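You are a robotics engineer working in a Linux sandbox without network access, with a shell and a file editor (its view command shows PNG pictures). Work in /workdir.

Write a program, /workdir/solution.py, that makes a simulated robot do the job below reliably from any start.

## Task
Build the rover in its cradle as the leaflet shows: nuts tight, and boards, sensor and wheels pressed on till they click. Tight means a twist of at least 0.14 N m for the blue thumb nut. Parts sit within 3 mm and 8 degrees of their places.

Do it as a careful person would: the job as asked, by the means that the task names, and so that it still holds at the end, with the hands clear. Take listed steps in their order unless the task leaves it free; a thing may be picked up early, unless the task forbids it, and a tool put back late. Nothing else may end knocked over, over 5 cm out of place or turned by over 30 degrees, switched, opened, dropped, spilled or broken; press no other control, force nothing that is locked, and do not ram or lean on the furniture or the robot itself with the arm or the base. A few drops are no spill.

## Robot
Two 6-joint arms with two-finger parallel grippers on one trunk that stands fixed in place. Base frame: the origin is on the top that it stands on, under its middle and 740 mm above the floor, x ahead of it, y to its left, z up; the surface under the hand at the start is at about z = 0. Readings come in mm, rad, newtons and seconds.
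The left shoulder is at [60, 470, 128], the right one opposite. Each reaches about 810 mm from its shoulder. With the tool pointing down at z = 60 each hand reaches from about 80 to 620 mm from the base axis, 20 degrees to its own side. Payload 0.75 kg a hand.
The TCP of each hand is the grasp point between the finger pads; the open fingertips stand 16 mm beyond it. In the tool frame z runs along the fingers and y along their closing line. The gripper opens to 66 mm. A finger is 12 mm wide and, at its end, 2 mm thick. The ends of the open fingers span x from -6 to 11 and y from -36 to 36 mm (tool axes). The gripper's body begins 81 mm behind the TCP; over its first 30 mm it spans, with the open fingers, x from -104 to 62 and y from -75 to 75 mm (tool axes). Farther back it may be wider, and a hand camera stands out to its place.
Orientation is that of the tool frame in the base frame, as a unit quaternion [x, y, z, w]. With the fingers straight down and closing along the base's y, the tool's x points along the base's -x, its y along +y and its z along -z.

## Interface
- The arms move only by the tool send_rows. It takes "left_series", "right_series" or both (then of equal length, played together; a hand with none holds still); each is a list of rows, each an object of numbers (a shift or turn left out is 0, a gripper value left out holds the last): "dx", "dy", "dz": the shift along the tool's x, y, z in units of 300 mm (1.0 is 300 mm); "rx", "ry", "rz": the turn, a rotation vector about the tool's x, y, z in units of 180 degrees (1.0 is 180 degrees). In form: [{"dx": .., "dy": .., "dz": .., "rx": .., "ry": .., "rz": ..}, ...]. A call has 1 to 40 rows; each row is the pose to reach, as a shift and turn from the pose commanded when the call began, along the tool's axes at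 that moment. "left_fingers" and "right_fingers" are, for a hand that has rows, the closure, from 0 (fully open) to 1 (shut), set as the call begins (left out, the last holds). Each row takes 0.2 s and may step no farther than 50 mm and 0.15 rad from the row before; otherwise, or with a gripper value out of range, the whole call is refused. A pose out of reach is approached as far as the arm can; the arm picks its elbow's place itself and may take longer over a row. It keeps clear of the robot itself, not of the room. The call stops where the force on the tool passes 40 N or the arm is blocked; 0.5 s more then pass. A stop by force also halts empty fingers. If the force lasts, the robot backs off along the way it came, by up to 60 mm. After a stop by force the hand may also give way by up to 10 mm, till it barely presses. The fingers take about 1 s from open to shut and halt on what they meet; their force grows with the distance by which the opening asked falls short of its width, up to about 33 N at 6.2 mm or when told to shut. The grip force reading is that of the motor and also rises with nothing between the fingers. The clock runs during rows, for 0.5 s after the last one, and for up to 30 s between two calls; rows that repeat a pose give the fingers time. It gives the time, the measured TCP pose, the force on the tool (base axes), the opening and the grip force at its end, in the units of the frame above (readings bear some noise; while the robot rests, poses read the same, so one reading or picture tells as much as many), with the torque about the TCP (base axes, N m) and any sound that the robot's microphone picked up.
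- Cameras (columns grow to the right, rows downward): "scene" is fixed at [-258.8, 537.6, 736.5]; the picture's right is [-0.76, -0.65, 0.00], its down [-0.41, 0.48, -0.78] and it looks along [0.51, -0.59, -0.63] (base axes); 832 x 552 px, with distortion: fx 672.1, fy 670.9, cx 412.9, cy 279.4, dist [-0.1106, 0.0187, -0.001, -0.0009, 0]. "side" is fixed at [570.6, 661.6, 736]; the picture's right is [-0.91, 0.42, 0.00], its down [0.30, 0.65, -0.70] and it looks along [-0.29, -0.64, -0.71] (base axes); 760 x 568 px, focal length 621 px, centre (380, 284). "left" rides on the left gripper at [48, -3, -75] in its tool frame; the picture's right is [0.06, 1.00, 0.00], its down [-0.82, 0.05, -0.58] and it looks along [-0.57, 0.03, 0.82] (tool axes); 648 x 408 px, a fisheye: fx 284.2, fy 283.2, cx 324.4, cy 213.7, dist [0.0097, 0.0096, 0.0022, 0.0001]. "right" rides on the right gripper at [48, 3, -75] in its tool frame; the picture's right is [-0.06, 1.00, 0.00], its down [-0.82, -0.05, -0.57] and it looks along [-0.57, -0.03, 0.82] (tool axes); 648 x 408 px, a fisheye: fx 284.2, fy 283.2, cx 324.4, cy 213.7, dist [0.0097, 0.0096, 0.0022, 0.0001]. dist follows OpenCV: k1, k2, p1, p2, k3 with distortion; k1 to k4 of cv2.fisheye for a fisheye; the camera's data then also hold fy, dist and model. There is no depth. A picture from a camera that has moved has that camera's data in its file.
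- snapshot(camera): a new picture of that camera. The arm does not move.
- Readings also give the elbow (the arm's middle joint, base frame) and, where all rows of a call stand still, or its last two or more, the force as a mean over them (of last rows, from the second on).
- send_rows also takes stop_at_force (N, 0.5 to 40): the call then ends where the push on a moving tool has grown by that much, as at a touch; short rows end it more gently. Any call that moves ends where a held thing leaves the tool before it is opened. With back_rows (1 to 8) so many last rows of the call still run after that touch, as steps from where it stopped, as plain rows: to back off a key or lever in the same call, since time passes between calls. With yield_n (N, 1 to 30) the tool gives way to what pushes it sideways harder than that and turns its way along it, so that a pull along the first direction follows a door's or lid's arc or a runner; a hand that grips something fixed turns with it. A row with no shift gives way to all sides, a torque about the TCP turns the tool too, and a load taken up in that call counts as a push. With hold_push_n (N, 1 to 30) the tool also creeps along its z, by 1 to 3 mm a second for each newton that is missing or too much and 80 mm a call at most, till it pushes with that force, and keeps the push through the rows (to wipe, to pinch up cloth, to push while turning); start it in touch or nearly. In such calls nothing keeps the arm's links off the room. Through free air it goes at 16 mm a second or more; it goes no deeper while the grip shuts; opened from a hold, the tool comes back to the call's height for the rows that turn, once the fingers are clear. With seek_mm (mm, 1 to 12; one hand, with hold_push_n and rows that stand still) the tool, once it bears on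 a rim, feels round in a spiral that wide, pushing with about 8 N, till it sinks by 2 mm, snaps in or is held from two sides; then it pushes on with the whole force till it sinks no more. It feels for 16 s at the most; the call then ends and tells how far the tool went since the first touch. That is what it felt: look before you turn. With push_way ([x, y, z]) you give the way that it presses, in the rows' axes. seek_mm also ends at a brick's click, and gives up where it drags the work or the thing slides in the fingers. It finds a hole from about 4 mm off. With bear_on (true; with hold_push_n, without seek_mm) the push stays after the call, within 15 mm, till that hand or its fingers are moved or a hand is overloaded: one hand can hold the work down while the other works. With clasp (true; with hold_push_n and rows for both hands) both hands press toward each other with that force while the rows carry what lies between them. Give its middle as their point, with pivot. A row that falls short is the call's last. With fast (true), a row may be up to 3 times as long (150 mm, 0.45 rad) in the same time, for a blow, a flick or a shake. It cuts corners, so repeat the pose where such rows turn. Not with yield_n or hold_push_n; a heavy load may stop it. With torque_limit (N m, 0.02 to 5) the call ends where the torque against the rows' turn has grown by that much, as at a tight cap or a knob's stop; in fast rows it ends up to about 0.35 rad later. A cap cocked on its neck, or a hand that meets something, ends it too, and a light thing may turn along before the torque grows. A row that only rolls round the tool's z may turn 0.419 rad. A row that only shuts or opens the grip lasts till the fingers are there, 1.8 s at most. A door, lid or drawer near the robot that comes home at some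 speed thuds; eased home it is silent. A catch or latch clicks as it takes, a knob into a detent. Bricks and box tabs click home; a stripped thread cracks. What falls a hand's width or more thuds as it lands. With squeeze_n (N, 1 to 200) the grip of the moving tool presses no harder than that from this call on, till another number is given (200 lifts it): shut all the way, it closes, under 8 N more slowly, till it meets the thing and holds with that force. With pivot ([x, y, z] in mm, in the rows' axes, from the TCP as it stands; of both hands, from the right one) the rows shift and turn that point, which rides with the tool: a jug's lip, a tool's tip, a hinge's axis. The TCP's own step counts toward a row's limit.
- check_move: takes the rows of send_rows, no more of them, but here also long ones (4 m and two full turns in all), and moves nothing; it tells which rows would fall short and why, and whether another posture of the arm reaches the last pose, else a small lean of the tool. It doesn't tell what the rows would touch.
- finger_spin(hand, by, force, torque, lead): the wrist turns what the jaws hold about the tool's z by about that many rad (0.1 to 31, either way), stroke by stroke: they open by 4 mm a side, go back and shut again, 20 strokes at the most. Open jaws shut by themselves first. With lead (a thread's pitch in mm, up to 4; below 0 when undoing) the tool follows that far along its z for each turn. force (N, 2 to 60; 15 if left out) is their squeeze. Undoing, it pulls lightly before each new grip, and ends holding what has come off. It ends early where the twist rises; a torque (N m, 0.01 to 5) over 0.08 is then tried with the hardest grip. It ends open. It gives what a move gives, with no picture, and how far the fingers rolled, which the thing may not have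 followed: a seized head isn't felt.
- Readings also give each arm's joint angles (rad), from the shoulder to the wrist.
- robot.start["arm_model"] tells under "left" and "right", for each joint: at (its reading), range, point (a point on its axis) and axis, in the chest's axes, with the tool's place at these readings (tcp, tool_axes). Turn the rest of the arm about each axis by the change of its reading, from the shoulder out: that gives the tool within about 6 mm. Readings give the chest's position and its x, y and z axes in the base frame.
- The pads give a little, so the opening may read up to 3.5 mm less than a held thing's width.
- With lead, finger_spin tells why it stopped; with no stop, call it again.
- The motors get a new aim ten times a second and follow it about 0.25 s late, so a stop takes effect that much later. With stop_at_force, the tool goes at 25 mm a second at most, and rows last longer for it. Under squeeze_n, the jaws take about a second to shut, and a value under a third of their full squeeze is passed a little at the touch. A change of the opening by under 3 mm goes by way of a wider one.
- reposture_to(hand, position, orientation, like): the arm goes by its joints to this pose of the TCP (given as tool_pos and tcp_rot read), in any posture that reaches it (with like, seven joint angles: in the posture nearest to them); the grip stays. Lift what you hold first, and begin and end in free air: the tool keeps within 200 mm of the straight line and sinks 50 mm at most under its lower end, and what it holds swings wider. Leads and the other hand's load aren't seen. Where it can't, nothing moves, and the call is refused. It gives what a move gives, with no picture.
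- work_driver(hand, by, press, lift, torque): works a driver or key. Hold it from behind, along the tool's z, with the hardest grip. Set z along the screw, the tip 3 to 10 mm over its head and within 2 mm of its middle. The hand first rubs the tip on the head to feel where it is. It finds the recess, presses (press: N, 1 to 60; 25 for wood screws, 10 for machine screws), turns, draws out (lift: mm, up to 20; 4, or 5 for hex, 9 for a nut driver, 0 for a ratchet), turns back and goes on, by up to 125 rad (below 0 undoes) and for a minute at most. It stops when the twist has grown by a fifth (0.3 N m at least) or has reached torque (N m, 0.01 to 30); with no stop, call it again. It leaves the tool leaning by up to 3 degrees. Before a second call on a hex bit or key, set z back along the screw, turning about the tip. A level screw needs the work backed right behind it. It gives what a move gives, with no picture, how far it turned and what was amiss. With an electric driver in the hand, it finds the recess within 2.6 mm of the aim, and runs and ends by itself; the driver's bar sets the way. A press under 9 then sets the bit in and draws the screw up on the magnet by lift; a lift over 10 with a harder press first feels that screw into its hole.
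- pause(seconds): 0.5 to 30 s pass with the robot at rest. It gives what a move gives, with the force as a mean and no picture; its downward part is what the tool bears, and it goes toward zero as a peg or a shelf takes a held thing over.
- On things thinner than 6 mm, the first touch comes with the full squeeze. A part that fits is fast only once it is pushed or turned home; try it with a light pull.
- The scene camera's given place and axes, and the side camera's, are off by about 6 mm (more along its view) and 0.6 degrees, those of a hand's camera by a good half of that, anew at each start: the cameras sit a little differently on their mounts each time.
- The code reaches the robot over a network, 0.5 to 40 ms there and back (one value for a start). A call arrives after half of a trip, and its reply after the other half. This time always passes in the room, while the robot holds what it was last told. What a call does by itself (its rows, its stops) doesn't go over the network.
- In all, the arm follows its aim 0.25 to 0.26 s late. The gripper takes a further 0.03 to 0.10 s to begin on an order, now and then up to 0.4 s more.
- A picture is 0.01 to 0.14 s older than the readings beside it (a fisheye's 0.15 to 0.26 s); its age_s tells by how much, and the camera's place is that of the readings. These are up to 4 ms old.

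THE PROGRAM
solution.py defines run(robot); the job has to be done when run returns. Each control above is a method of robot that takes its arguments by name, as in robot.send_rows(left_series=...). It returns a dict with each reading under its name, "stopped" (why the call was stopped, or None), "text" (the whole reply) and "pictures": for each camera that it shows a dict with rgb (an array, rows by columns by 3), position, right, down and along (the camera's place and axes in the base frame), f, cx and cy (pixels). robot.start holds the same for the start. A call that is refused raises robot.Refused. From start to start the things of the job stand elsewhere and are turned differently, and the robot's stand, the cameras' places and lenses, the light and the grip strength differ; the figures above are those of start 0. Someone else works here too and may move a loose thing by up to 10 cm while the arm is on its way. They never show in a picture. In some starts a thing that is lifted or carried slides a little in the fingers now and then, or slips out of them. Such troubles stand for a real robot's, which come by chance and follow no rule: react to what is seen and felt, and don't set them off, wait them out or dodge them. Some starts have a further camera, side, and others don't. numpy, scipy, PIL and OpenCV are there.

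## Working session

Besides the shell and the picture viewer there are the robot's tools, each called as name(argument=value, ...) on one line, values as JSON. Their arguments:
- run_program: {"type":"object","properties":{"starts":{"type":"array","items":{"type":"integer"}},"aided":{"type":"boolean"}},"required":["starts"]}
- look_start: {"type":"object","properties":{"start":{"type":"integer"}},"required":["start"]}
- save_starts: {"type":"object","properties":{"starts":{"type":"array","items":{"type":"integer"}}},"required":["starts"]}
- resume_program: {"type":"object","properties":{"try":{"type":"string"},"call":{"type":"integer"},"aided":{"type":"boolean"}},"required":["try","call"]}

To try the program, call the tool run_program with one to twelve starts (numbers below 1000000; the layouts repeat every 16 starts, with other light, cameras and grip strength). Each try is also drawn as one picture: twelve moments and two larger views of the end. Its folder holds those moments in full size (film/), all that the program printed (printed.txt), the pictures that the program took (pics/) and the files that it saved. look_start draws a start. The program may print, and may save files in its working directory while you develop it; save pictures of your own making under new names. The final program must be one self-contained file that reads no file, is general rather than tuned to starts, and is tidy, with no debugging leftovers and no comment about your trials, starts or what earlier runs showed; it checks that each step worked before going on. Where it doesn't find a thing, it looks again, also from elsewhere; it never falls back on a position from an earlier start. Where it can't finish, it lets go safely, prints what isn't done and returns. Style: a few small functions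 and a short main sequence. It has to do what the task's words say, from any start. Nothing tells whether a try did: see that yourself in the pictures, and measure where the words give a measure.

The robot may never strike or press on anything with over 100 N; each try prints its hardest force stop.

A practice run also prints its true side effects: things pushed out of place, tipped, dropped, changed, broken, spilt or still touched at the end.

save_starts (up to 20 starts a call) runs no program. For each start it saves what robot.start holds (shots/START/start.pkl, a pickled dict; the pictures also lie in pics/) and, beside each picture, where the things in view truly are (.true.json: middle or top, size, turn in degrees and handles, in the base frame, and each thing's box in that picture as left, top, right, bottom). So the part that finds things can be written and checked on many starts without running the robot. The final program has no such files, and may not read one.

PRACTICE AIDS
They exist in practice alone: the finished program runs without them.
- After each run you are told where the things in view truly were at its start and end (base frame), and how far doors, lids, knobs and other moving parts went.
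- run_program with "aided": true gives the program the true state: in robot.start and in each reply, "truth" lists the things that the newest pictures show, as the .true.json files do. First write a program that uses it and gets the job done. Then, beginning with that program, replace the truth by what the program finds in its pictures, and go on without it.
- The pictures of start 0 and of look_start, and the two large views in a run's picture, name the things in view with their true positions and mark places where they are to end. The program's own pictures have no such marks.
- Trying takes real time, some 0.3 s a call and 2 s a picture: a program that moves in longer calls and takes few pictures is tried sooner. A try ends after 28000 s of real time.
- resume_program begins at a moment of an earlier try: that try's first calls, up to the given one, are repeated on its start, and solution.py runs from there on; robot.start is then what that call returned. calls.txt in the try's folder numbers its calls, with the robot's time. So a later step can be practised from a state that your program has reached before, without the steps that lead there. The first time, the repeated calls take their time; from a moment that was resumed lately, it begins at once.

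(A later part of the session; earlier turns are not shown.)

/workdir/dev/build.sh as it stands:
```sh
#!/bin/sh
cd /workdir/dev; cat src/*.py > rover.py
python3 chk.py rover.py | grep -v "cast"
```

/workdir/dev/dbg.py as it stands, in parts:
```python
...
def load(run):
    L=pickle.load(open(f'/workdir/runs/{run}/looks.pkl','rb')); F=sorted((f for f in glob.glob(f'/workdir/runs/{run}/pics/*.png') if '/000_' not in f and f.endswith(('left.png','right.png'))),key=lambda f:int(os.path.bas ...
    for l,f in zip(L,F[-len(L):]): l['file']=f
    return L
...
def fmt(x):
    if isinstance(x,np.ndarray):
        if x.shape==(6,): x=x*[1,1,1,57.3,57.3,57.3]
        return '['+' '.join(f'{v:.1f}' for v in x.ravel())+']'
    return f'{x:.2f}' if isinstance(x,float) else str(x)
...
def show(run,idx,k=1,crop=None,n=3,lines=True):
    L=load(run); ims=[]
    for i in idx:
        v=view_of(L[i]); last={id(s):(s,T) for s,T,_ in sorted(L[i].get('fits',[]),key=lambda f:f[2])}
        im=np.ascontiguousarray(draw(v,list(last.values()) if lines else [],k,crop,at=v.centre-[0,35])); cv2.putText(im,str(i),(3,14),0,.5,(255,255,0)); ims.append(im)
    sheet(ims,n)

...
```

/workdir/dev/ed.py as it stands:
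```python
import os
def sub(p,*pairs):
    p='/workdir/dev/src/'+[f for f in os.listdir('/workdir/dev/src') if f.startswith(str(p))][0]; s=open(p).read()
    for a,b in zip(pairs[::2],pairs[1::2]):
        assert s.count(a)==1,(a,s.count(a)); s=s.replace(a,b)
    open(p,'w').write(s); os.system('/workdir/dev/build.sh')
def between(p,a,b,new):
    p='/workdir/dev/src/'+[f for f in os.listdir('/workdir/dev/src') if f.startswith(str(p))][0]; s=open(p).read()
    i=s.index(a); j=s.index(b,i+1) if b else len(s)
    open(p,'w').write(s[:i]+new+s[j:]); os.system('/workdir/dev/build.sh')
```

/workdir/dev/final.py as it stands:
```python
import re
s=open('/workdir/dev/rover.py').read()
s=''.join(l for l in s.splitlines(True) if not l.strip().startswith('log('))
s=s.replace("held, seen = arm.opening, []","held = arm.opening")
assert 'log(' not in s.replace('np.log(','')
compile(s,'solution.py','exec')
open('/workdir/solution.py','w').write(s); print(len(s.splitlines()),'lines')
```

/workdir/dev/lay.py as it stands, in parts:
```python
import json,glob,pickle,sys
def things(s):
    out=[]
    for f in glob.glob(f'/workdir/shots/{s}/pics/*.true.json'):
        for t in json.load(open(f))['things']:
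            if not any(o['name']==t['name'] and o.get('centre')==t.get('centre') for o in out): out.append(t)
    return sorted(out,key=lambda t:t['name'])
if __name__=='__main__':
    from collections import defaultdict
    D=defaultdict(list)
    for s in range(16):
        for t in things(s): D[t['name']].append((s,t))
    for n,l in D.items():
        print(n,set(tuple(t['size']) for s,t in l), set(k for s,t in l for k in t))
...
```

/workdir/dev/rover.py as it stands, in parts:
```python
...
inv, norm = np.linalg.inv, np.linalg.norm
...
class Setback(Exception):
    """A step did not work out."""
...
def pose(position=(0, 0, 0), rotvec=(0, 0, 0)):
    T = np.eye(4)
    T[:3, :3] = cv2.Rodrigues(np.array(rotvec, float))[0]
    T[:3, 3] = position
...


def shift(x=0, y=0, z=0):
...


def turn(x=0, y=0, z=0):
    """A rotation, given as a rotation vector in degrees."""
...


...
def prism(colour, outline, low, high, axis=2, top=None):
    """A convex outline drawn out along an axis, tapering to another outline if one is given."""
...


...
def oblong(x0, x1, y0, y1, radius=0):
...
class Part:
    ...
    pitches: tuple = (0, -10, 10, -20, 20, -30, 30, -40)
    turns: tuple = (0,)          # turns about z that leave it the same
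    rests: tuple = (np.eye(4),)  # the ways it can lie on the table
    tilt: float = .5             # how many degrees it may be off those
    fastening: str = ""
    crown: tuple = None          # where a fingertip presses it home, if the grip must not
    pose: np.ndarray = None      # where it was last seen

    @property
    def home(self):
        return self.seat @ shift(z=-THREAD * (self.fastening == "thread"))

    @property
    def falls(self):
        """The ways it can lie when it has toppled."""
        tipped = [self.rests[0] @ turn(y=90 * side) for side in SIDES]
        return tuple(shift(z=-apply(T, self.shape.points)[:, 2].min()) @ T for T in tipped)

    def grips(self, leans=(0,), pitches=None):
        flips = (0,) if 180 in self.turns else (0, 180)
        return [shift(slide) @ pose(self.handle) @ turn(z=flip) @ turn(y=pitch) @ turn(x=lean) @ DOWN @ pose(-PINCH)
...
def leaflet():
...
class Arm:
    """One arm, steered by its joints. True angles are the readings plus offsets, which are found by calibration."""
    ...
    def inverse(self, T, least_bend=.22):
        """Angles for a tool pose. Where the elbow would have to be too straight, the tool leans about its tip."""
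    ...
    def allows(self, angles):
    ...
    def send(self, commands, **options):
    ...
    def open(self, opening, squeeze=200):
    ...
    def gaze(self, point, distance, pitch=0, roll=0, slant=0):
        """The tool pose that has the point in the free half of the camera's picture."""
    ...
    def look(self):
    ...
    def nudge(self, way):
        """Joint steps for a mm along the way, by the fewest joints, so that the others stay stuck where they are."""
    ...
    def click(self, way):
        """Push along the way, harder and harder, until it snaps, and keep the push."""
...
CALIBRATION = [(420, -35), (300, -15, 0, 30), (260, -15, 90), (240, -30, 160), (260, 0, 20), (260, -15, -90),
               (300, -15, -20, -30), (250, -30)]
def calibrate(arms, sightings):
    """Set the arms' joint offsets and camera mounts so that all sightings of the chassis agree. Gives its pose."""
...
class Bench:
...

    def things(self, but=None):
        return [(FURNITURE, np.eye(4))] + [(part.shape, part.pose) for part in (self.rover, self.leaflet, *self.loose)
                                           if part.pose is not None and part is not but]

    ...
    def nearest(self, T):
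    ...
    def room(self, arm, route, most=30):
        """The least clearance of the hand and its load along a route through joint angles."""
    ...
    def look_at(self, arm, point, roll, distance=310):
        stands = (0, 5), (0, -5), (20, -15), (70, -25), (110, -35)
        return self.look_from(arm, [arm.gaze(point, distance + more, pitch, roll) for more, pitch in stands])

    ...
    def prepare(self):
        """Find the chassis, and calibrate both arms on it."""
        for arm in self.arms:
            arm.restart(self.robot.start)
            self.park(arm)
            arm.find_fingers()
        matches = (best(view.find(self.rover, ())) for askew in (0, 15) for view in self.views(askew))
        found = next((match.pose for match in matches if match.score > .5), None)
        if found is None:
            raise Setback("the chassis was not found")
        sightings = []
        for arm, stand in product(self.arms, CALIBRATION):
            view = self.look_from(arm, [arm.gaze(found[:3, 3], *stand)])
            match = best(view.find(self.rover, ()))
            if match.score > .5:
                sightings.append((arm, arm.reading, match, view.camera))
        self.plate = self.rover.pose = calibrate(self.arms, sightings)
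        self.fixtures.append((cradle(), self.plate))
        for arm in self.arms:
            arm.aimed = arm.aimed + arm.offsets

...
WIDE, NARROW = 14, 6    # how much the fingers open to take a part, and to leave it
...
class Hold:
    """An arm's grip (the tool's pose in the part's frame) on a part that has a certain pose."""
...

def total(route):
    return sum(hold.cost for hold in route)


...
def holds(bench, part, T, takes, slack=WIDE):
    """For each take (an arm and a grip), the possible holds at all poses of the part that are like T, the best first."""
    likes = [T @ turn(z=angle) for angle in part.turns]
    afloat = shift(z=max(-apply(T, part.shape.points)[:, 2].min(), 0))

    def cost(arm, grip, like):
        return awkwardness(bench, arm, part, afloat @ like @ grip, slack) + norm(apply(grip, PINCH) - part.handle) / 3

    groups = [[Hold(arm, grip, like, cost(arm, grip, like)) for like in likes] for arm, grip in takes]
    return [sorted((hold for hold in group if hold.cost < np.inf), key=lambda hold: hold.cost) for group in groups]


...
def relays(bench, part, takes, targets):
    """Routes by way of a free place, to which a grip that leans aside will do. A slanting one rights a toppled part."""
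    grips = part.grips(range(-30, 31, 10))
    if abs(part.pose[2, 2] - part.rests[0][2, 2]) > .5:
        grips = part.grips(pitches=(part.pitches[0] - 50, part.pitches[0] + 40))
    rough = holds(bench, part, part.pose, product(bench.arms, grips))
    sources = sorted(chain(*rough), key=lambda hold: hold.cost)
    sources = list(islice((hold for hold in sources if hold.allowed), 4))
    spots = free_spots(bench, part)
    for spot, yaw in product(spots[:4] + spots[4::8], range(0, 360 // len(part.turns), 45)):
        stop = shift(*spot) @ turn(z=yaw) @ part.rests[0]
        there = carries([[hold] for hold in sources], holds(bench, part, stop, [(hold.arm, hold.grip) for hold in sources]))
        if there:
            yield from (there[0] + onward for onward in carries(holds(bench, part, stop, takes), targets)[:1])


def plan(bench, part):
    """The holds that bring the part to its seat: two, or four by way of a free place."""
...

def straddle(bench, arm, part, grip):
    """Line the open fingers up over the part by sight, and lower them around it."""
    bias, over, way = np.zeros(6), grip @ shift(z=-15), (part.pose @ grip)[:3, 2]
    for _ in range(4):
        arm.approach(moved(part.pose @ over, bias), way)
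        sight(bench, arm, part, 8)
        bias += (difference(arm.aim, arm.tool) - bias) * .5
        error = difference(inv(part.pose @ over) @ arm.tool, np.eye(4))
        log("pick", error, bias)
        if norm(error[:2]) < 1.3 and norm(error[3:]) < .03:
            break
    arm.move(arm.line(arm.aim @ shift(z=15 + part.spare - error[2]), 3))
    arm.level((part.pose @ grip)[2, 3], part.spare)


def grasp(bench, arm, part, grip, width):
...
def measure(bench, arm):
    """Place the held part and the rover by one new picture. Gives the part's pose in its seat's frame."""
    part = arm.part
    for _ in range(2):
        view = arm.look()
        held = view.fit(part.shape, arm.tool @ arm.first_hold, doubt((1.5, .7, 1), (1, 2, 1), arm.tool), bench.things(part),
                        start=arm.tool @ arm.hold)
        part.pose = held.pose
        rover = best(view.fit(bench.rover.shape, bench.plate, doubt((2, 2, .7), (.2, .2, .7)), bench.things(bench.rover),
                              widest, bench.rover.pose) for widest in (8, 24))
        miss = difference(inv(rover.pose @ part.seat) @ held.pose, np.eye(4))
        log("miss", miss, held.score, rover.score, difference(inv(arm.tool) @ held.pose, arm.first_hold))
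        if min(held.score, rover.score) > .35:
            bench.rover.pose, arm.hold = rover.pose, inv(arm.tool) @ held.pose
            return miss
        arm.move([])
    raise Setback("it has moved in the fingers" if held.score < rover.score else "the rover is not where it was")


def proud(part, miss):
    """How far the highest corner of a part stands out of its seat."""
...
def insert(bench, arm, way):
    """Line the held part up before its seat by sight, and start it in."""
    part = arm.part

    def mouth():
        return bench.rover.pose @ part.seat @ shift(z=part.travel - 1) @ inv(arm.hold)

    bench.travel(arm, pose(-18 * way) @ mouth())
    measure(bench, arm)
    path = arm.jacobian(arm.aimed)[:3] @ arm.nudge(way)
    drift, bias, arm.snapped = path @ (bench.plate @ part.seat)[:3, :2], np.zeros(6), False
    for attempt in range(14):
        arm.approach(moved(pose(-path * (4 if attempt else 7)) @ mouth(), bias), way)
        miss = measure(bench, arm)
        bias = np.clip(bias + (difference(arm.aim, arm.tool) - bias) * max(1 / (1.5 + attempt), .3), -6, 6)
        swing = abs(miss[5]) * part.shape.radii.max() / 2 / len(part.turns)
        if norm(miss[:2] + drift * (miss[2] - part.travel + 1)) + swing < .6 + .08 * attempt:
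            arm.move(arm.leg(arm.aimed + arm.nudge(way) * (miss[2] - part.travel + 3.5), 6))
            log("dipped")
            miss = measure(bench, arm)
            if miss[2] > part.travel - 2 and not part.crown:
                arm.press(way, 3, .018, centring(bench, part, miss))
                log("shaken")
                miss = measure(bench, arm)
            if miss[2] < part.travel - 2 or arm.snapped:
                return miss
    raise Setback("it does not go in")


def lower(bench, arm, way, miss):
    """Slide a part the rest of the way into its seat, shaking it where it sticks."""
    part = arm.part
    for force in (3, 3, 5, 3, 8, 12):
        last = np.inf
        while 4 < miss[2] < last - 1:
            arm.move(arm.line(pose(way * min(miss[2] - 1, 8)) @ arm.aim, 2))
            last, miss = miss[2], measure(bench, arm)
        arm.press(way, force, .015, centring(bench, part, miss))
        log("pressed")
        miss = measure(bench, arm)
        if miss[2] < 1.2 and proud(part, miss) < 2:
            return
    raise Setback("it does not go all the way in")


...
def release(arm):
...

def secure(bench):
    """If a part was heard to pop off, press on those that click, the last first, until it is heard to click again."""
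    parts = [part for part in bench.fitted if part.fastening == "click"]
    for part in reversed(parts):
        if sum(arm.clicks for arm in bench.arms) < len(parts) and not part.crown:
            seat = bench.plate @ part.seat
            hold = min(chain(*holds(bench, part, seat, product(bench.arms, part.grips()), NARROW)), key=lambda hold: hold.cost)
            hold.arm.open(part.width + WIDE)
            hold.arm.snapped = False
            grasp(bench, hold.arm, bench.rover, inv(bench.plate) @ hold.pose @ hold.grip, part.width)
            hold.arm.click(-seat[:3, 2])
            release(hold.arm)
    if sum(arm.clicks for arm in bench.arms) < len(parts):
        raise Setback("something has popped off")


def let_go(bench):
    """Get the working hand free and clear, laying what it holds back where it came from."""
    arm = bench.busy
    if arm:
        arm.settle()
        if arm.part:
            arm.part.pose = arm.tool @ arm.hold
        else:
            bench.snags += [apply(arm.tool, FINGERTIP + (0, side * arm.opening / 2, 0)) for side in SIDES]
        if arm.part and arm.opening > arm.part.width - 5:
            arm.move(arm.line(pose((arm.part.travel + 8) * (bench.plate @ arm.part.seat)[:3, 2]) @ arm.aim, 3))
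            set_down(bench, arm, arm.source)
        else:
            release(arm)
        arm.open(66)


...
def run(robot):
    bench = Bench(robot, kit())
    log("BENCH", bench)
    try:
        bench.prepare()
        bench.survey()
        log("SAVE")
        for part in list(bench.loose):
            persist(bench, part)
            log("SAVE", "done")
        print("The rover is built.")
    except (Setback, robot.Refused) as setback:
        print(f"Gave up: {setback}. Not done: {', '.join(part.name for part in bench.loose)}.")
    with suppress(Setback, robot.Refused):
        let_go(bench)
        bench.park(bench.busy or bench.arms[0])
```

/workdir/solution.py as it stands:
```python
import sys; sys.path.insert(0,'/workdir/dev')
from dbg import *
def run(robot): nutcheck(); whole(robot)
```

```bash
cd /workdir/dev; cat > t12.py <<'E'
from dbg import *
rover.log=lambda *a:None
Arm.open=lambda *a,**k:None; Arm.may_reach=lambda s,T: True
b=pickle.load(open('/workdir/runs/061_start78/state909.pkl','rb')); p=[p for p in b.loose if p.name=='shield'][0]
arm=b.arms[0]; print(arm.name)
for pt in ((76,-314,0),(76,-250,0),(76,-150,0),(90,-60,0),(100,0,0),(40,-200,0),(150,-340,0),(220,-420,0)):
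  print(pt)
  for roll in (-60,60):
    out=[]
    for more,pitch in (0,5),(0,-5),(20,-15),(70,-25),(110,-35),(0,20),(0,35),(60,20),(60,35):
        q=arm.inverse(arm.gaze(np.array(pt,float),220+more,pitch,roll)); out.append((int(arm.allows(q)),round(b.room(arm,[q]*2,60))))
    print('  ',roll,out)
for yaw in range(0,360,45):
    p.pose=shift(76,-314)@turn(z=yaw); t=time.time()
    try: r=plan(b,p); print(yaw,[(h.arm.name,round(h.cost),fmt(h.pose[:2,3]),fmt((h.pose@h.grip)[:3,2])) for h in r],round(time.time()-t))
    except Setback as e: print(yaw,e)
E
python3 t12.py; python3 -c "
from dbg import *
L=load('061_start78')
print([ (t['name'],t['centre'],t['yaw']) for t in L[180]['truth'] if 'shield' in t['name']])
show('061_start78',[173,175,177,178,189,190],lines=False)"
```

```text
right
(76, -314, 0)
   -60 [(1, 30), (1, 8), (1, -6), (1, -13), (1, -10), (1, 52), (1, 60), (1, 60), (1, 60)]
   60 [(1, 30), (1, 13), (1, -1), (0, -10), (1, -7), (1, 56), (1, 60), (1, 60), (1, 60)]
(76, -250, 0)
   -60 [(1, 60), (1, 49), (1, 30), (1, 11), (1, -4), (1, 60), (1, 59), (1, 60), (1, 40)]
   60 [(1, 60), (1, 52), (1, 36), (1, 15), (1, -2), (1, 60), (1, 31), (1, 60), (1, 49)]
(76, -150, 0)
   -60 [(1, 60), (1, 60), (1, 60), (1, 53), (1, 25), (1, 26), (1, -14), (1, 17), (1, 0)]
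   60 [(1, 51), (1, 60), (1, 60), (1, 58), (1, 32), (1, 15), (1, 3), (1, 42), (1, 23)]
(90, -60, 0)
   -60 [(1, 12), (1, 35), (1, 60), (1, 60), (1, 60), (1, 26), (0, 31), (1, 35), (1, 53)]
   60 [(1, 27), (1, 37), (1, 60), (1, 60), (1, 60), (1, 9), (0, 33), (1, 44), (1, 52)]
(100, 0, 0)
   -60 [(1, 38), (1, 19), (1, 27), (1, 60), (1, 60), (1, 59), (1, 59), (1, 60), (1, 60)]
   60 [(1, 17), (1, 21), (1, 47), (1, 60), (1, 60), (1, 50), (1, 55), (1, 60), (1, 60)]
(40, -200, 0)
   -60 [(1, 60), (1, 60), (1, 57), (1, 32), (1, 6), (1, 50), (1, 1), (1, 45), (1, -16)]
   60 [(1, 60), (1, 60), (1, 60), (1, 35), (1, 9), (1, 10), (1, -22), (1, 21), (1, -21)]
(150, -340, 0)
   -60 [(1, 30), (1, 9), (1, -5), (0, -13), (1, -10), (1, 53), (1, 58), (1, 60), (1, 60)]
   60 [(1, 30), (1, 14), (1, -1), (0, -10), (1, -7), (1, 58), (1, 52), (1, 60), (1, 60)]
(220, -420, 0)
   -60 [(1, 33), (1, 18), (1, -2), (0, -9), (0, -10), (1, 60), (1, 60), (1, 60), (1, 60)]
   60 [(1, 34), (1, 22), (1, 0), (0, -5), (1, -7), (1, 60), (1, 60), (1, 60), (1, 60)]
0 [('right', 41, '[76.0 -314.0]', '[0.6 -0.3 -0.7]'), ('right', 40, '[140.0 -100.0]', '[0.3 0.6 -0.7]'), ('right', 6, '[140.0 -100.0]', '[0.0 0.0 -1.0]'), ('right', 12, '[349.7 -12.3]', '[0.0 -0.0 -1.0]')] 6
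45 [('right', 15, '[76.0 -314.0]', '[0.0 0.0 -1.0]'), ('right', 12, '[349.7 -12.3]', '[0.0 -0.0 -1.0]')] 0
90 [('right', 13, '[76.0 -314.0]', '[0.0 0.0 -1.0]'), ('right', 12, '[349.7 -12.3]', '[0.0 -0.0 -1.0]')] 0
135 [('right', 23, '[76.0 -314.0]', '[0.1 -0.1 -1.0]'), ('right', 17, '[349.7 -12.3]', '[-0.2 0.0 -1.0]')] 0
180 [('right', 41, '[76.0 -314.0]', '[0.6 -0.3 -0.7]'), ('right', 40, '[140.0 -100.0]', '[0.3 0.6 -0.7]'), ('right', 6, '[140.0 -100.0]', '[0.0 0.0 -1.0]'), ('right', 12, '[349.7 -12.3]', '[-0.0 0.0 -1.0]')] 6
225 [('right', 12, '[76.0 -314.0]', '[-0.1 -0.1 -1.0]'), ('right', 14, '[349.7 -12.3]', '[0.2 -0.0 -1.0]')] 0
270 [('right', 9, '[76.0 -314.0]', '[-0.0 -0.2 -1.0]'), ('right', 14, '[349.7 -12.3]', '[0.2 -0.0 -1.0]')] 0
315 [('right', 14, '[76.0 -314.0]', '[0.2 -0.2 -0.9]'), ('right', 16, '[349.7 -12.3]', '[0.3 -0.0 -0.9]')] 0
[('motor shield', [83.0, -317.0, 10.0], -20.0)]
```

View /workdir/dev/m.png

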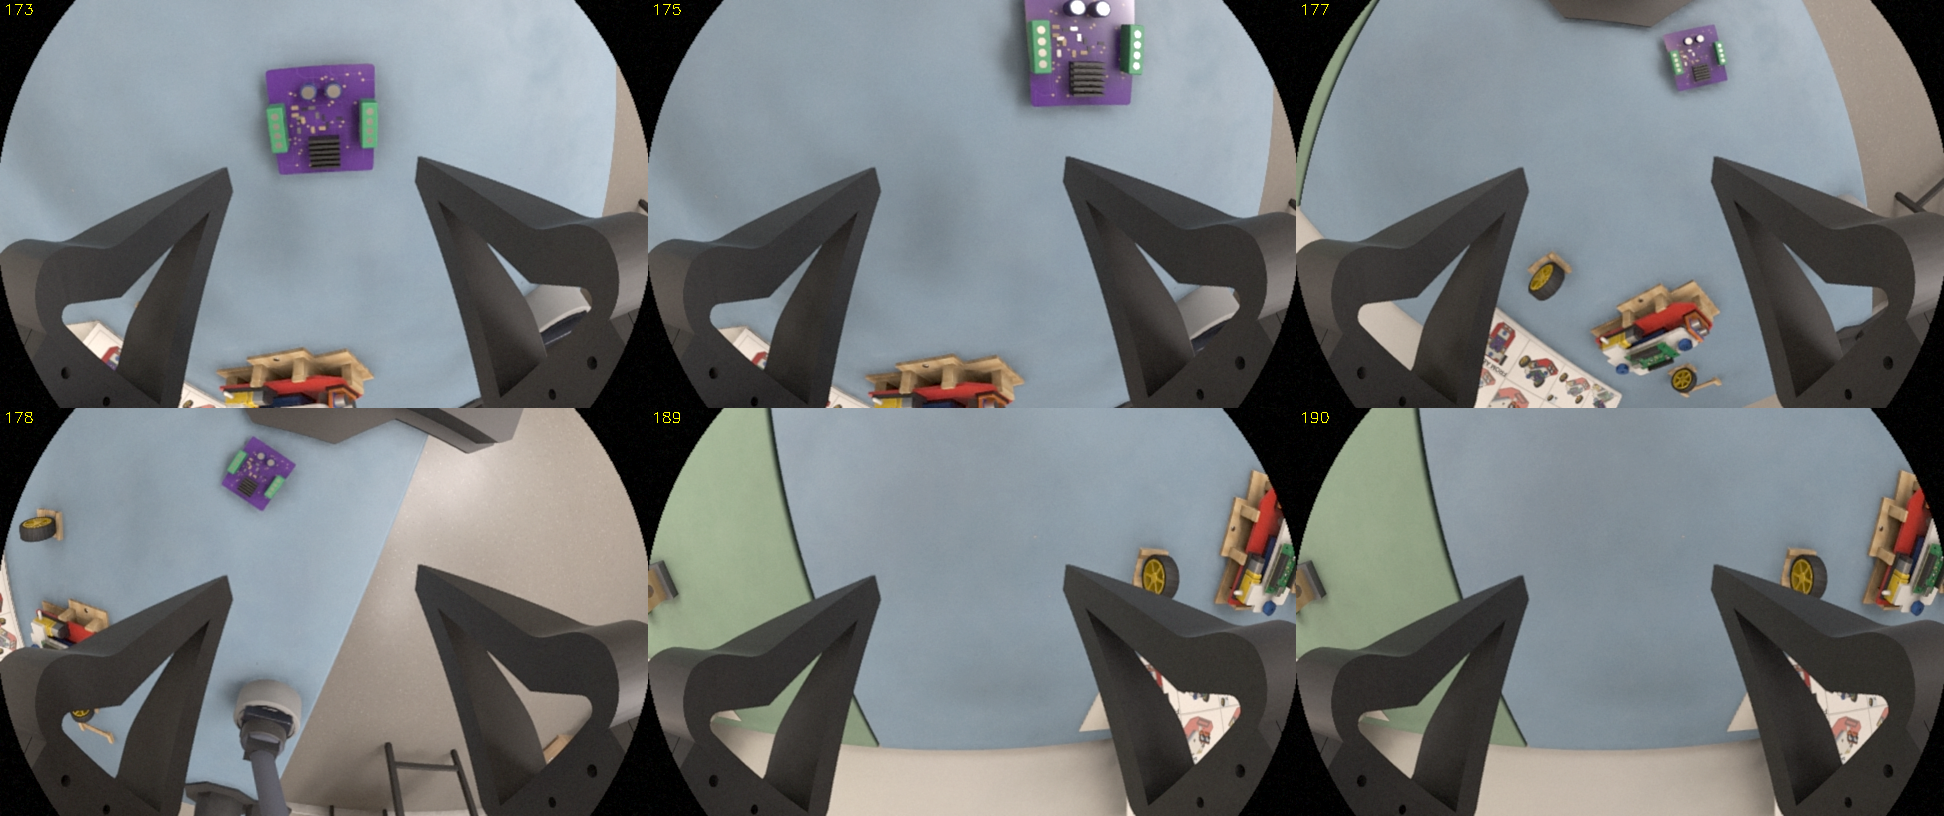

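```bash
cd /workdir/dev; cat > t12.py <<'E'
from dbg import *
rover.log=lambda *a:None
b=pickle.load(open('/workdir/runs/061_start78/state909.pkl','rb')); p=[p for p in b.loose if p.name=='shield'][0]
S=(0, 5), (0, -5), (20, -15), (40,20), (70, -25), (110, -35), (90,30)
for x in range(-20,560,40):
  row=[]
  for y in range(-460,1,40):
    pt=np.array([x,y,0.]); arm=b.nearest(pose(pt)); s=''
    for roll in (-60,60):
        for k,(more,pitch) in enumerate(S):
            q=arm.inverse(arm.gaze(pt,220+more,pitch,roll))
            if arm.allows(q) and b.room(arm,[q]*2,60)>=60: s+=str(k); break
        else: s+='-'
    row.append(s)
  print(f'{x:4}',*row)
print(b.leaflet.pose[:3,3])
E
python3 t12.py; cd ..; grep -n -A44 "^[0-9/]* battery" runs/061_start72/log.txt | cut -c1-150 | head -60
```

```text
 -20 -- 66 33 33 33 00 00 11 22 24 44 55
  20 -- 66 66 33 33 00 00 01 12 24 44 54
  60 55 -- 66 33 33 00 00 00 01 22 44 44
 100 -- 66 66 33 33 00 00 00 00 11 22 44
 140 66 66 33 33 33 00 00 00 00 00 00 02
 180 33 33 33 33 00 00 00 00 00 01 01 02
 220 33 33 33 00 00 00 00 00 00 01 02 02
 260 33 30 00 00 00 00 00 00 00 11 22 22
 300 00 00 00 00 00 00 00 00 10 21 22 23
 340 00 00 00 00 00 00 00 00 10 21 22 33
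 380 00 00 00 00 00 00 00 00 10 21 22 33
 420 00 00 00 00 00 00 00 00 10 20 22 33
 460 00 00 00 00 00 00 00 00 10 20 22 33
 500 00 00 00 01 11 11 11 11 11 01 00 32
 540 00 00 01 12 22 22 22 22 22 22 02 02
[554.07 -15.85  -0.13]
42:148/59 battery left 8.98 23.97 0 [116.8 150.5 -1.5] [0.0 20.0 0.0]
43-153/61 pick [-0.8 -0.2 -0.2 0.5 0.4 0.2] [-0.6 0.5 -0.3 0.1 0.1 0.1]
44-155/61 closed [-0.1 -1.0 -0.1 -0.7 0.4 0.0] 33.30 28.90
45-156/61 SAVE t=300
46-158/62 miss [1.7 -0.6 18.4 -1.2 1.2 0.3] 0.93 0.74 [1.1 -0.1 -1.6 0.6 1.5 0.0]
47-160/63 miss [0.9 -1.5 8.5 0.0 -0.0 0.4] 0.91 0.71 [1.4 0.0 -1.9 0.3 1.9 -0.1]
48-162/64 miss [-0.5 1.7 6.6 -0.1 -0.2 -0.2] 0.85 0.74 [1.2 -0.2 -1.7 0.6 1.5 0.1]
49-164/65 miss [1.5 0.1 8.1 -0.4 -0.1 0.0] 0.87 0.69 [1.3 -0.2 -1.8 0.8 1.7 0.1]
50-166/66 miss [-0.9 1.0 9.5 0.1 -0.3 -0.1] 0.84 0.75 [1.2 -0.1 -1.6 0.6 1.4 0.1]
51-168/67 miss [1.0 1.3 8.7 -0.0 0.2 -0.2] 0.88 0.72 [1.3 -0.2 -1.8 0.8 1.6 0.2]
52-170/68 miss [0.6 0.6 7.9 0.0 0.0 0.2] 0.89 0.72 [1.3 -0.2 -1.8 0.8 1.8 0.1]
53-171/68 dipped
54-172/69 miss [-0.2 -0.3 1.7 -0.1 -0.3 0.3] 0.82 0.72 [1.3 0.1 -1.8 0.3 1.5 -0.4]
55-174/69 pressed
56-175/70 miss [0.3 0.2 1.6 -0.1 -0.0 0.0] 0.89 0.74 [1.4 0.1 -1.9 0.1 1.6 -0.4]
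57-177/70 pressed
58-178/71 miss [-0.3 -0.3 1.8 -0.2 0.3 0.2] 0.83 0.72 [1.4 0.1 -1.9 0.3 1.6 -0.4]
59-180/71 pressed
60-181/72 miss [-0.3 0.2 1.7 -0.0 0.5 0.0] 0.84 0.75 [1.4 0.1 -1.9 0.1 1.6 -0.4]
61-183/72 pressed
62-184/73 miss [-0.2 0.2 1.8 0.0 0.5 0.1] 0.84 0.73 [1.4 0.1 -1.9 0.1 1.6 -0.4]
63-186/73 pressed
64-187/74 miss [-0.3 -0.2 1.6 -0.7 0.7 -0.2] 0.79 0.72 [1.4 0.0 -1.9 0.3 1.5 -0.2]
65-189/74 pressed
66-190/75 miss [-0.1 -0.6 1.6 -1.1 0.5 0.1] 0.82 0.73 [1.3 -0.0 -1.8 0.5 1.4 -0.2]
67-The battery: it does not go all the way in.
68-   truth [('ar motor', 378, -11, 45, 90), ('r sleeve', 296, 99, 11, 0), ('ar motor', 378, -110, 45, 90), ('r sleeve', 485, 156, 11, 0), ('ery pack'
69-190/75 SETBACK
70-202/77 around 0.88 [117.2 145.4 0.9] [117.2 144.4 -2.1] [117.4 145.0 -2.4 -0.1 0.0 176.8]
71:205/77 battery left 8.96 23.46 0 [117.4 145.0 -2.4] [0.0 20.0 0.0]
72-209/79 pick [-0.5 -0.9 -0.9 0.7 -0.2 0.4] [-0.5 0.5 -0.7 0.2 0.1 -0.0]
73-211/79 closed [0.5 -1.2 -0.2 -0.8 -0.3 -0.2] 33.30 28.60
74-212/79 SAVE t=413
75-214/80 miss [-0.6 0.8 23.5 -0.2 2.0 -0.1] 0.91 0.77 [0.4 -0.1 -1.5 0.2 1.9 0.3]
76-216/81 miss [2.0 0.3 11.1 -0.9 -0.8 0.2] 0.88 0.69 [0.6 -0.2 -1.7 0.6 1.4 0.3]
77-218/82 miss [-0.3 0.1 2.9 0.5 -0.0 0.3] 0.91 0.75 [0.6 -0.1 -1.7 0.3 1.4 0.3]
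78-219/82 dipped
79-220/83 miss [-0.1 0.3 2.7 0.1 -0.2 -0.0] 0.88 0.71 [0.7 -0.1 -1.7 0.5 1.4 0.3]
80-222/83 pressed
81-223/84 miss [-0.2 0.4 1.8 0.3 -0.2 -0.0] 0.87 0.73 [0.6 -0.0 -1.7 0.2 1.3 0.2]
82-225/84 pressed
83-226/85 miss [-0.5 0.4 1.3 0.2 0.1 0.0] 0.84 0.74 [0.7 -0.0 -1.7 0.1 1.4 0.1]
84-228/85 pressed
85-229/86 miss [-0.6 0.4 1.3 0.1 0.0 -0.0] 0.87 0.75 [0.7 -0.0 -1.7 0.2 1.4 0.2]
86-231/86 pressed
87-232/87 miss [0.3 0.4 1.4 0.0 -0.3 -0.0] 0.88 0.76 [0.6 -0.0 -1.7 0.2 1.3 0.1]
88-234/87 pressed
89-235/88 miss [-0.2 0.4 1.3 -0.1 -0.1 0.3] 0.88 0.75 [0.7 0.0 -1.7 0.1 1.6 0.1]
90-237/88 pressed
91-238/89 miss [-0.3 0.4 1.3 0.0 0.1 0.1] 0.81 0.73 [0.7 -0.0 -1.7 0.2 1.7 0.2]
92-The battery: it does not go all the way in.
93-   truth [('ar motor', 378, -11, 45, 90), ('r sleeve', 296, 99, 11, 0), ('ar motor', 378, -110, 45, 90), ('r sleeve', 485, 156, 11, 0), ('ery pack'
94-238/89 SETBACK
95-250/91 around 0.89 [117.8 143.3 1.1] [118.0 142.4 -2.1] [118.1 143.1 -2.4 0.0 -0.0 176.6]
96:253/91 battery left 8.99 22.52 0 [118.1 143.1 -2.4] [0.0 20.0 0.0]
97-257/93 pick [0.2 -0.5 -0.2 0.5 0.1 -0.0] [-0.2 0.2 -0.7 0.1 0.0 -0.1]
98-259/93 closed [-0.3 -2.7 -0.1 -1.0 0.1 -0.1] 33.30 29.30
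99-260/93 SAVE t=512
100-262/94 miss [-0.6 -0.4 26.2 0.2 1.8 0.4] 0.90 0.76 [0.6 -0.1 -1.5 0.2 1.9 0.1]
101-264/95 miss [2.1 0.1 10.1 -0.8 -0.6 0.3] 0.86 0.73 [0.8 -0.2 -1.7 0.5 1.6 0.2]
```

```bash
cd /workdir; for s in 70 80 75; do echo == $s; grep -B26 -m1 "does not go all" runs/061_start$s/log.txt | grep -v pressed | cut -c1-130; done; for s in 72 76; do echo == $s;  grep -B9 -A3 "^The left wheel" runs/061_start$s/log.txt | cut -c1-130; done; grep -B9 -A3 "^The rear sl" runs/061_start72/log.txt | cut -c1-130
```

```text
== 70
107/42 miss [-0.3 -1.0 7.8 0.8 1.5 -0.1] 0.56 0.83 [1.4 0.2 2.5 0.1 1.3 0.2]
109/43 miss [0.3 -1.5 8.2 -0.3 -0.6 0.0] 0.62 0.82 [1.1 0.2 3.1 0.3 0.7 0.2]
111/44 miss [-0.3 -1.6 9.2 -0.1 0.3 -0.1] 0.67 0.83 [1.1 0.2 3.0 0.3 0.8 0.2]
113/45 miss [-0.9 -0.4 10.0 0.3 0.7 -0.1] 0.62 0.79 [1.5 0.1 2.4 -0.0 1.5 0.1]
115/46 miss [1.9 -0.1 7.9 -0.8 -0.7 -0.1] 0.57 0.78 [1.1 0.0 3.0 0.7 0.7 0.2]
117/47 miss [-1.0 0.1 10.4 0.1 0.1 -0.2] 0.60 0.82 [1.1 0.0 3.0 0.7 0.7 0.2]
119/48 miss [-0.1 1.7 9.7 0.5 -0.4 0.0] 0.69 0.80 [0.8 0.1 3.4 0.5 0.2 0.1]
121/49 miss [-1.4 -0.4 10.1 0.1 1.2 0.1] 0.63 0.81 [1.4 0.1 2.5 0.2 1.3 0.1]
123/50 miss [2.4 -1.5 8.0 -0.3 -1.2 0.0] 0.71 0.82 [0.8 0.1 3.4 0.5 0.3 0.2]
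125/51 miss [0.1 -0.6 10.7 0.1 0.6 -0.1] 0.62 0.82 [1.2 0.1 2.8 0.3 1.0 0.2]
126/51 dipped
127/52 miss [-0.8 0.0 5.5 0.2 0.7 -0.1] 0.58 0.78 [1.1 0.0 2.9 0.7 0.8 0.2]
129/52 shaken
130/53 miss [-0.6 -0.0 1.3 0.6 1.0 -0.2] 0.58 0.80 [1.1 0.2 3.1 0.5 0.7 0.1]
133/54 miss [-1.4 0.0 1.7 0.2 1.5 -0.2] 0.61 0.80 [1.2 0.0 2.8 0.8 0.9 0.1]
136/55 miss [-1.1 -0.0 1.9 0.2 1.8 -0.1] 0.62 0.79 [1.2 -0.0 2.8 0.9 0.9 0.1]
139/56 miss [-0.8 -0.4 1.7 0.2 1.7 -0.3] 0.60 0.79 [1.2 -0.0 2.7 0.8 0.8 0.0]
142/57 miss [-0.8 -0.4 1.9 0.3 1.8 -0.3] 0.62 0.79 [1.2 -0.0 2.7 0.8 0.7 0.0]
145/58 miss [-1.1 -0.2 2.0 0.6 1.9 -0.1] 0.60 0.79 [1.2 -0.0 2.5 0.8 0.5 -0.1]
148/59 miss [-0.9 -0.4 1.8 0.5 1.8 -0.0] 0.59 0.78 [1.1 -0.1 2.4 0.9 0.2 -0.3]
The left motor: it does not go all the way in.
== 80
95/40 miss [0.1 -0.4 0.4 -0.5 0.5 -0.2] 0.56 0.95 [0.1 0.1 2.3 -0.4 -0.6 0.3]
99/41 placed [-0.4 -0.1 0.6 -0.2 0.6 -0.1] 0.82 0.88
99/41 SAVE done t=204
102/41 left motor left 6.60 14.76 0 [255.0 176.2 -1.0] [-15.7 0.0 179.3]
107/43 pick [-0.1 -0.1 0.1 -0.1 0.2 -0.0] [-0.2 0.4 -0.2 0.0 0.1 0.0]
109/43 closed [0.2 2.0 0.3 -0.1 -0.3 -0.0] 17.60 33.30
110/43 SAVE t=228
112/44 miss [0.5 -1.5 17.4 0.7 -2.1 0.2] 0.73 0.87 [-0.6 -0.1 3.8 0.8 2.2 0.1]
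114/45 miss [0.7 -1.1 13.5 -0.3 -0.2 0.2] 0.71 0.90 [-0.6 0.0 3.8 0.6 2.2 0.0]
116/46 miss [0.1 0.3 4.3 -0.1 0.2 -0.4] 0.62 0.87 [-0.4 0.1 3.6 0.3 2.5 0.0]
117/46 dipped
118/47 miss [0.3 0.3 5.0 0.2 0.2 -0.5] 0.60 0.89 [-0.4 -0.0 3.6 0.5 2.4 0.0]
120/47 shaken
121/48 miss [0.1 0.5 1.2 0.6 -0.2 -0.5] 0.64 0.86 [-0.2 -0.0 3.6 0.7 3.1 0.1]
124/49 miss [-0.0 0.4 1.7 0.4 -0.1 -0.1] 0.66 0.86 [-0.3 0.0 3.7 0.6 2.8 0.0]
127/50 miss [0.1 0.5 1.5 0.6 -0.4 -0.2] 0.60 0.87 [-0.2 -0.0 3.6 0.6 3.1 0.0]
130/51 miss [-0.1 0.4 2.5 0.7 0.5 -0.5] 0.67 0.87 [-0.5 -0.0 3.8 0.6 2.1 0.0]
133/52 miss [0.3 0.4 2.0 0.8 0.6 -0.2] 0.65 0.88 [-0.5 -0.0 3.7 0.6 2.1 -0.0]
136/53 miss [0.3 0.5 2.3 1.2 0.6 -0.4] 0.63 0.88 [-0.4 -0.0 3.7 0.7 2.2 -0.0]
139/54 miss [0.1 0.5 2.1 1.2 0.4 -0.6] 0.66 0.86 [-0.4 -0.0 3.6 0.6 2.3 -0.0]
The left motor: it does not go all the way in.
== 75
301/103 miss [0.0 -0.1 -1.5 -1.2 0.7 -1.2] 0.66 0.65 [0.0 0.1 0.1 0.2 -0.4 -0.0]
305/104 placed [-0.6 -0.1 0.2 -0.1 -0.3 -0.0] 0.97 0.75
305/104 SAVE done t=550
312/104 deck left 20.64 9.98 0 [218.7 399.8 10.0] [-15.7 0.0 179.3]
316/106 pick [-1.1 -1.2 -1.4 0.4 -0.3 0.1] [-0.9 -0.2 -0.4 -0.1 0.3 0.0]
318/107 pick [-0.3 -0.1 -0.3 0.0 -0.2 0.2] [-1.1 -0.4 -0.6 -0.1 0.3 0.1]
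320/107 closed [1.2 -1.1 -3.5 -0.2 -0.2 -0.2] 54.90 32.20
321/107 SAVE t=574
324/108 miss [0.5 1.0 31.3 -0.0 -0.3 0.4] 0.92 0.82 [-0.2 0.1 0.2 -0.2 -0.2 -0.4]
326/109 miss [0.1 -0.0 20.2 0.1 0.1 0.2] 0.92 0.77 [-0.2 0.1 0.2 -0.2 -0.2 -0.4]
327/109 dipped
328/110 miss [0.4 0.9 11.5 1.1 0.2 0.0] 0.90 0.79 [-0.2 0.0 0.2 -0.2 -0.2 -0.4]
330/111 miss [0.2 0.9 3.9 1.1 0.2 -0.0] 0.89 0.73 [-0.1 0.0 0.1 -0.3 -0.2 -0.4]
333/112 miss [-0.6 0.4 1.6 1.3 0.1 0.3] 0.86 0.73 [-0.1 0.1 0.1 -0.2 0.0 -0.3]
336/113 miss [0.3 0.5 1.3 1.3 -0.3 0.3] 0.85 0.65 [-0.1 0.0 0.2 -0.3 0.4 -0.4]
339/114 miss [0.0 -0.2 0.9 1.2 -0.4 0.2] 0.84 0.68 [-0.1 0.1 0.2 -0.3 0.6 -0.3]
342/115 miss [0.5 -0.5 0.8 1.2 -0.4 0.0] 0.87 0.64 [-0.1 0.1 0.2 -0.3 0.6 -0.3]
345/116 miss [-0.1 -0.2 1.0 1.3 -0.5 0.1] 0.86 0.68 [-0.1 0.1 0.1 -0.5 0.7 -0.4]
348/117 miss [-0.4 0.3 1.2 0.8 0.2 0.1] 0.84 0.67 [-0.1 0.1 -0.4 -1.4 0.4 -0.4]
The deck: it does not go all the way in.
== 72
1198/283 miss [-3.8 -0.1 22.0 -0.3 0.2 -0.7] 0.90 0.57 [-0.1 0.2 0.0 0.2 -0.1 -0.1]
1200/284 miss [0.9 -2.6 14.8 -0.3 -0.1 0.1] 0.90 0.53 [-0.1 0.2 0.0 0.2 -0.1 -0.1]
1202/285 miss [1.1 -0.3 10.4 -0.2 -0.0 0.1] 0.87 0.53 [-0.2 0.2 0.1 0.2 0.0 0.0]
1203/285 dipped
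1204/286 miss [-0.5 -0.2 5.6 -1.5 2.1 0.3] 0.89 0.58 [-0.1 0.1 0.1 0.2 0.0 0.1]
  ! 1205 send_rows {'heard': 'snap'}
1206/286 shaken
1207/287 miss [-1.1 0.2 0.4 -0.0 1.3 0.1] 0.86 0.28 [-0.2 0.1 0.3 -0.1 -0.9 0.0]
1209/288 miss [-0.2 0.3 0.7 -0.0 1.3 0.2] 0.78 0.28 [-0.3 0.2 0.4 0.1 -1.0 0.0]
The left wheel: the rover is not where it was.
   truth [('ar motor', 376, -10, 48, 90), ('r sleeve', 292, -60, 47, 1), ('ar motor', 377, -109, 46, 92), ('r sleeve', 408, -60, 4
1210/288 SETBACK
  ! 1212 send_rows {'heard': 'pop'}
== 76
1161/273 miss [-2.2 0.3 10.5 -0.2 -0.2 -0.0] 0.96 0.55 [-0.2 0.3 0.1 0.1 -0.1 0.0]
1163/274 miss [0.6 -0.9 8.4 -0.0 -0.1 -0.2] 0.93 0.53 [-0.3 0.3 0.1 0.1 -0.3 0.1]
1165/275 miss [-0.2 -0.3 10.2 -0.1 0.2 -0.1] 0.97 0.57 [-0.2 0.3 0.1 0.2 -0.1 0.0]
1166/275 dipped
1167/276 miss [-0.1 -0.5 5.1 -0.5 1.3 0.1] 0.91 0.48 [-0.3 0.3 0.2 0.1 -0.4 0.2]
  ! 1168 send_rows {'heard': 'snap'}
1169/276 shaken
1170/277 miss [0.8 -0.2 0.2 1.3 0.9 0.4] 0.92 0.32 [-0.4 0.3 0.4 0.0 -1.7 0.3]
1172/278 miss [0.7 -0.3 0.2 1.3 0.8 0.3] 0.91 0.31 [-0.4 0.3 0.4 -0.0 -1.7 0.3]
The left wheel: the rover is not where it was.
   truth [('ar motor', 376, 39, 47, 90), ('r sleeve', 408, -11, 47, 1), ('ar motor', 376, -60, 46, 91), ('r sleeve', 292, -10, 46,
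1173/278 SETBACK
  ! 1175 send_rows {'heard': 'pop'}
437/152 miss [-0.6 -0.6 35.9 -0.2 0.5 -0.5] 0.38 0.68 [-0.6 -0.1 -0.1 0.6 1.6 -0.2]
439/152 shaken
440/153 miss [-0.3 0.2 24.6 -0.1 1.3 -1.2] 0.46 0.61 [-0.6 -0.1 -0.0 0.5 1.5 -0.2]
442/154 miss [-0.1 -0.2 16.1 0.3 0.4 -1.5] 0.45 0.58 [-0.7 -0.1 -0.2 0.4 0.5 -0.2]
444/155 miss [-0.1 -0.3 7.4 0.3 0.0 -1.5] 0.40 0.57 [-0.5 -0.0 -0.5 0.3 0.4 -0.1]
446/156 miss [-0.1 -0.2 2.0 0.2 -0.1 -1.4] 0.40 0.61 [-0.5 0.0 -0.5 0.3 0.4 -0.1]
448/156 pressed
449/157 miss [0.5 -0.2 -0.8 -0.0 -0.2 -1.2] 0.30 0.55 [-0.9 0.1 -0.3 0.5 0.1 -0.2]
451/158 miss [0.4 -0.1 -0.8 0.1 0.0 -1.2] 0.34 0.58 [-0.9 0.2 -0.2 0.3 0.3 -0.1]
The rear sleeve: it has moved in the fingers.
   truth [('ar motor', 377, -10, 45, 90), ('r sleeve', 292, -61, 45, 0), ('ar motor', 378, -109, 45, 90), ('r sleeve', 408, -58, 4
452/158 SETBACK
464/160 around 0.82 [488.4 154.1 0.0] [489.0 153.9 -0.9] [489.0 153.8 -0.7 -0.2 0.1 -0.3]
```

```bash
cd /workdir/dev; cp -r src src_061; python3 - <<'E'
from ed import *
sub(5,"stands = (0, 5), (0, -5), (20, -15), (70, -25), (110, -35)","stands = (0, 5), (0, -5), (20, -15), (40, 20), (70, -25), (110, -35), (90, 30)",
"""        self.plate = self.rover.pose = calibrate(""","""        if len(sightings) <= len(CALIBRATION):
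            raise Setback("the chassis was not seen from enough sides")
        self.plate = self.rover.pose = calibrate(""")
sub(7,'''    part = arm.part
    for _ in range(2):
        view = arm.look()''','''    part = arm.part
    if arm.snapped:
        return np.zeros(6)
    for least in (.35, .3):
        view = arm.look()''',
"if min(held.score, rover.score) > .35:","if min(held.score, rover.score) > least:",
'''Gives the part's pose in its seat's frame."""''','''Gives how far the part is off its seat, nil once it has clicked."""''',
"drift, bias, arm.snapped = path @ (bench.plate @ part.seat)[:3, :2], np.zeros(6), False","drift, bias = path @ (bench.plate @ part.seat)[:3, :2], np.zeros(6)",
"arm.nudge(way) * (miss[2] - part.travel + 3.5), 6))","arm.nudge(way) * max(miss[2] - part.travel + 3.5, 0), 6))",
"if miss[2] < part.travel - 2 or arm.snapped:","if miss[2] < part.travel - 2:",
"""    straddle(bench, arm, part, grip)
    arm.open(0)
""","""    straddle(bench, arm, part, grip)
    arm.snapped = False
    arm.open(0)
""",
"""            hold.arm.snapped = False
""","",
"for force in (3, 3, 5, 3, 8, 12):","for attempt, force in enumerate((3, 3, 5, 3, 8, 12)):",
"if miss[2] < 1.2 and proud(part, miss) < 2:","if max(miss[2] + .8, proud(part, miss)) < 2 + .25 * attempt:")
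E
grep -n "snapped" rover.py
```

```text
573:        self.sense, self.snapped, self.clicks = np.zeros(6), False, 0
631:        self.snapped |= "snap" in heard
773:            if not self.snapped:
1092:    arm.snapped = False
1110:    if arm.snapped:
1285:    if part.crown and not arm.snapped:
1289:    if not arm.snapped:
```

```bash
cd /workdir/dev; python3 - <<'E'
from ed import *
between(7,"def secure(bench):","def let_go",'''def press_again(bench, part):
    """Take hold of a part on the rover, if an arm can, and press it home."""
    seat = bench.plate @ part.seat
    for hold in ranked(chain(*holds(bench, part, seat, product(bench.arms, part.grips()), NARROW)))[:1]:
        hold.arm.open(part.width + WIDE)
        grasp(bench, hold.arm, bench.rover, inv(bench.plate) @ hold.pose @ hold.grip, part.width)
        hold.arm.click(-seat[:3, 2])
        release(hold.arm)


def secure(bench):
    """If a part was heard to pop off, press on those that click, the last first, until it is heard to click again."""
    parts = [part for part in bench.fitted if part.fastening == "click"]
    for part in reversed(parts):
        if bench.clicks < len(parts) and not part.crown:
            press_again(bench, part)
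    if bench.clicks < len(parts):
        raise Setback("something has popped off")


''')
sub(7,"""Not done: {', '.join(part.name for part in bench.loose)}.")""","""Not done: {', '.join(part.name for part in bench.loose) or 'a click'}.")""")
sub(5,"""    def things(self, but=None):""","""    @property
    def clicks(self):
        return sum(arm.clicks for arm in self.arms)

    def things(self, but=None):""")
sub(6,"""def total(route):""","""def ranked(choices):
    return sorted((hold for hold in choices if hold.cost < np.inf), key=lambda hold: hold.cost)


def total(route):""",
"""    groups = [[Hold(arm, grip, like, cost(arm, grip, like)) for like in likes] for arm, grip in takes]
    return [sorted((hold for hold in group if hold.cost < np.inf), key=lambda hold: hold.cost) for group in groups]
""","""    return [ranked(Hold(arm, grip, like, cost(arm, grip, like)) for like in likes) for arm, grip in takes]
""",
"""    rough = holds(bench, part, part.pose, product(bench.arms, grips))
    sources = sorted(chain(*rough), key=lambda hold: hold.cost)
""","""    sources = ranked(chain(*holds(bench, part, part.pose, product(bench.arms, grips))))
""")
E
python3 final.py; cd ..; grep -n "log\|seen\b" solution.py; awk 'length>130' solution.py; python3 -m pyflakes solution.py 2>&1 | head
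```

```text
UNDEFINED press_again ranked
UNDEFINED press_again ranked
UNDEFINED press_again ranked
1362 lines
182:    return np.concatenate([rgb @ OPPONENT[1:].T / level, .25 * np.log(level)], -1)
330:        seen = near & (colour != VAGUE) & self.shows(pixels)
331:        seen[seen] = self.cast(others, pixels[seen])[0] >= depth[seen]
332:        if len(set(colour[seen])) < 2:
334:        real, ideal = (unit((t - t.mean(0)).ravel()) for t in (tint(self.balanced[pixels[seen, 1], pixels[seen, 0]]),
335:                                                               tint(PALETTE[colour[seen]])))
336:        return Match(T, real @ ideal * (seen.sum() / (near & (colour != VAGUE)).sum()) ** .3)
393:    pose: np.ndarray = None      # where it was last seen
899:            raise Setback("the chassis was not seen from enough sides")
961:            raise Setback("it is nowhere to be seen")
    shape = Shape([*cushion("yellow", -4.3, 32.5, 9.15, 22.2, 2.2), prism("yellow", oblong(-8, 8, 1.45, 20.75, 1), -11.6, -4.3, 0),
        self.send([firm + load * min(k / 10, 1) + shake * np.sin(k / 6) * np.array([0, 0, 0, np.cos(k), np.sin(k), 2 * np.sin(.6 * k)])
python3.13: No module named pyflakes
```

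```bash
cd /workdir/dev; python3 - <<'E'
from ed import *
sub(3,"""22.2, 2.2), prism("yellow", oblong(-8, 8, 1.45, 20.75, 1), -11.6, -4.3, 0),
""","""22.2, 2.2),
                   prism("yellow", oblong(-8, 8, 1.45, 20.75, 1), -11.6, -4.3, 0),
""")
sub(4,"""        self.send([firm + load * min(k / 10, 1) + shake * np.sin(k / 6) * np.array([0, 0, 0, np.cos(k), np.sin(k), 2 * np.sin(.6 * k)])
                   for k in range(1, 20)])
""","""        self.send([firm + load * min(k / 10, 1) + shake * np.sin(k / 6) * np.r_[0, 0, 0, np.cos(k), np.sin(k), 2 * np.sin(.6 * k)]
                   for k in range(1, 20)])
""")
E
python3 final.py; python3 chk.py ../solution.py; cp ../solution.py final_a.py
```

```text
1363 lines
ARGS 321 ('cast', True)
ARGS 226 ('cast', True)
```

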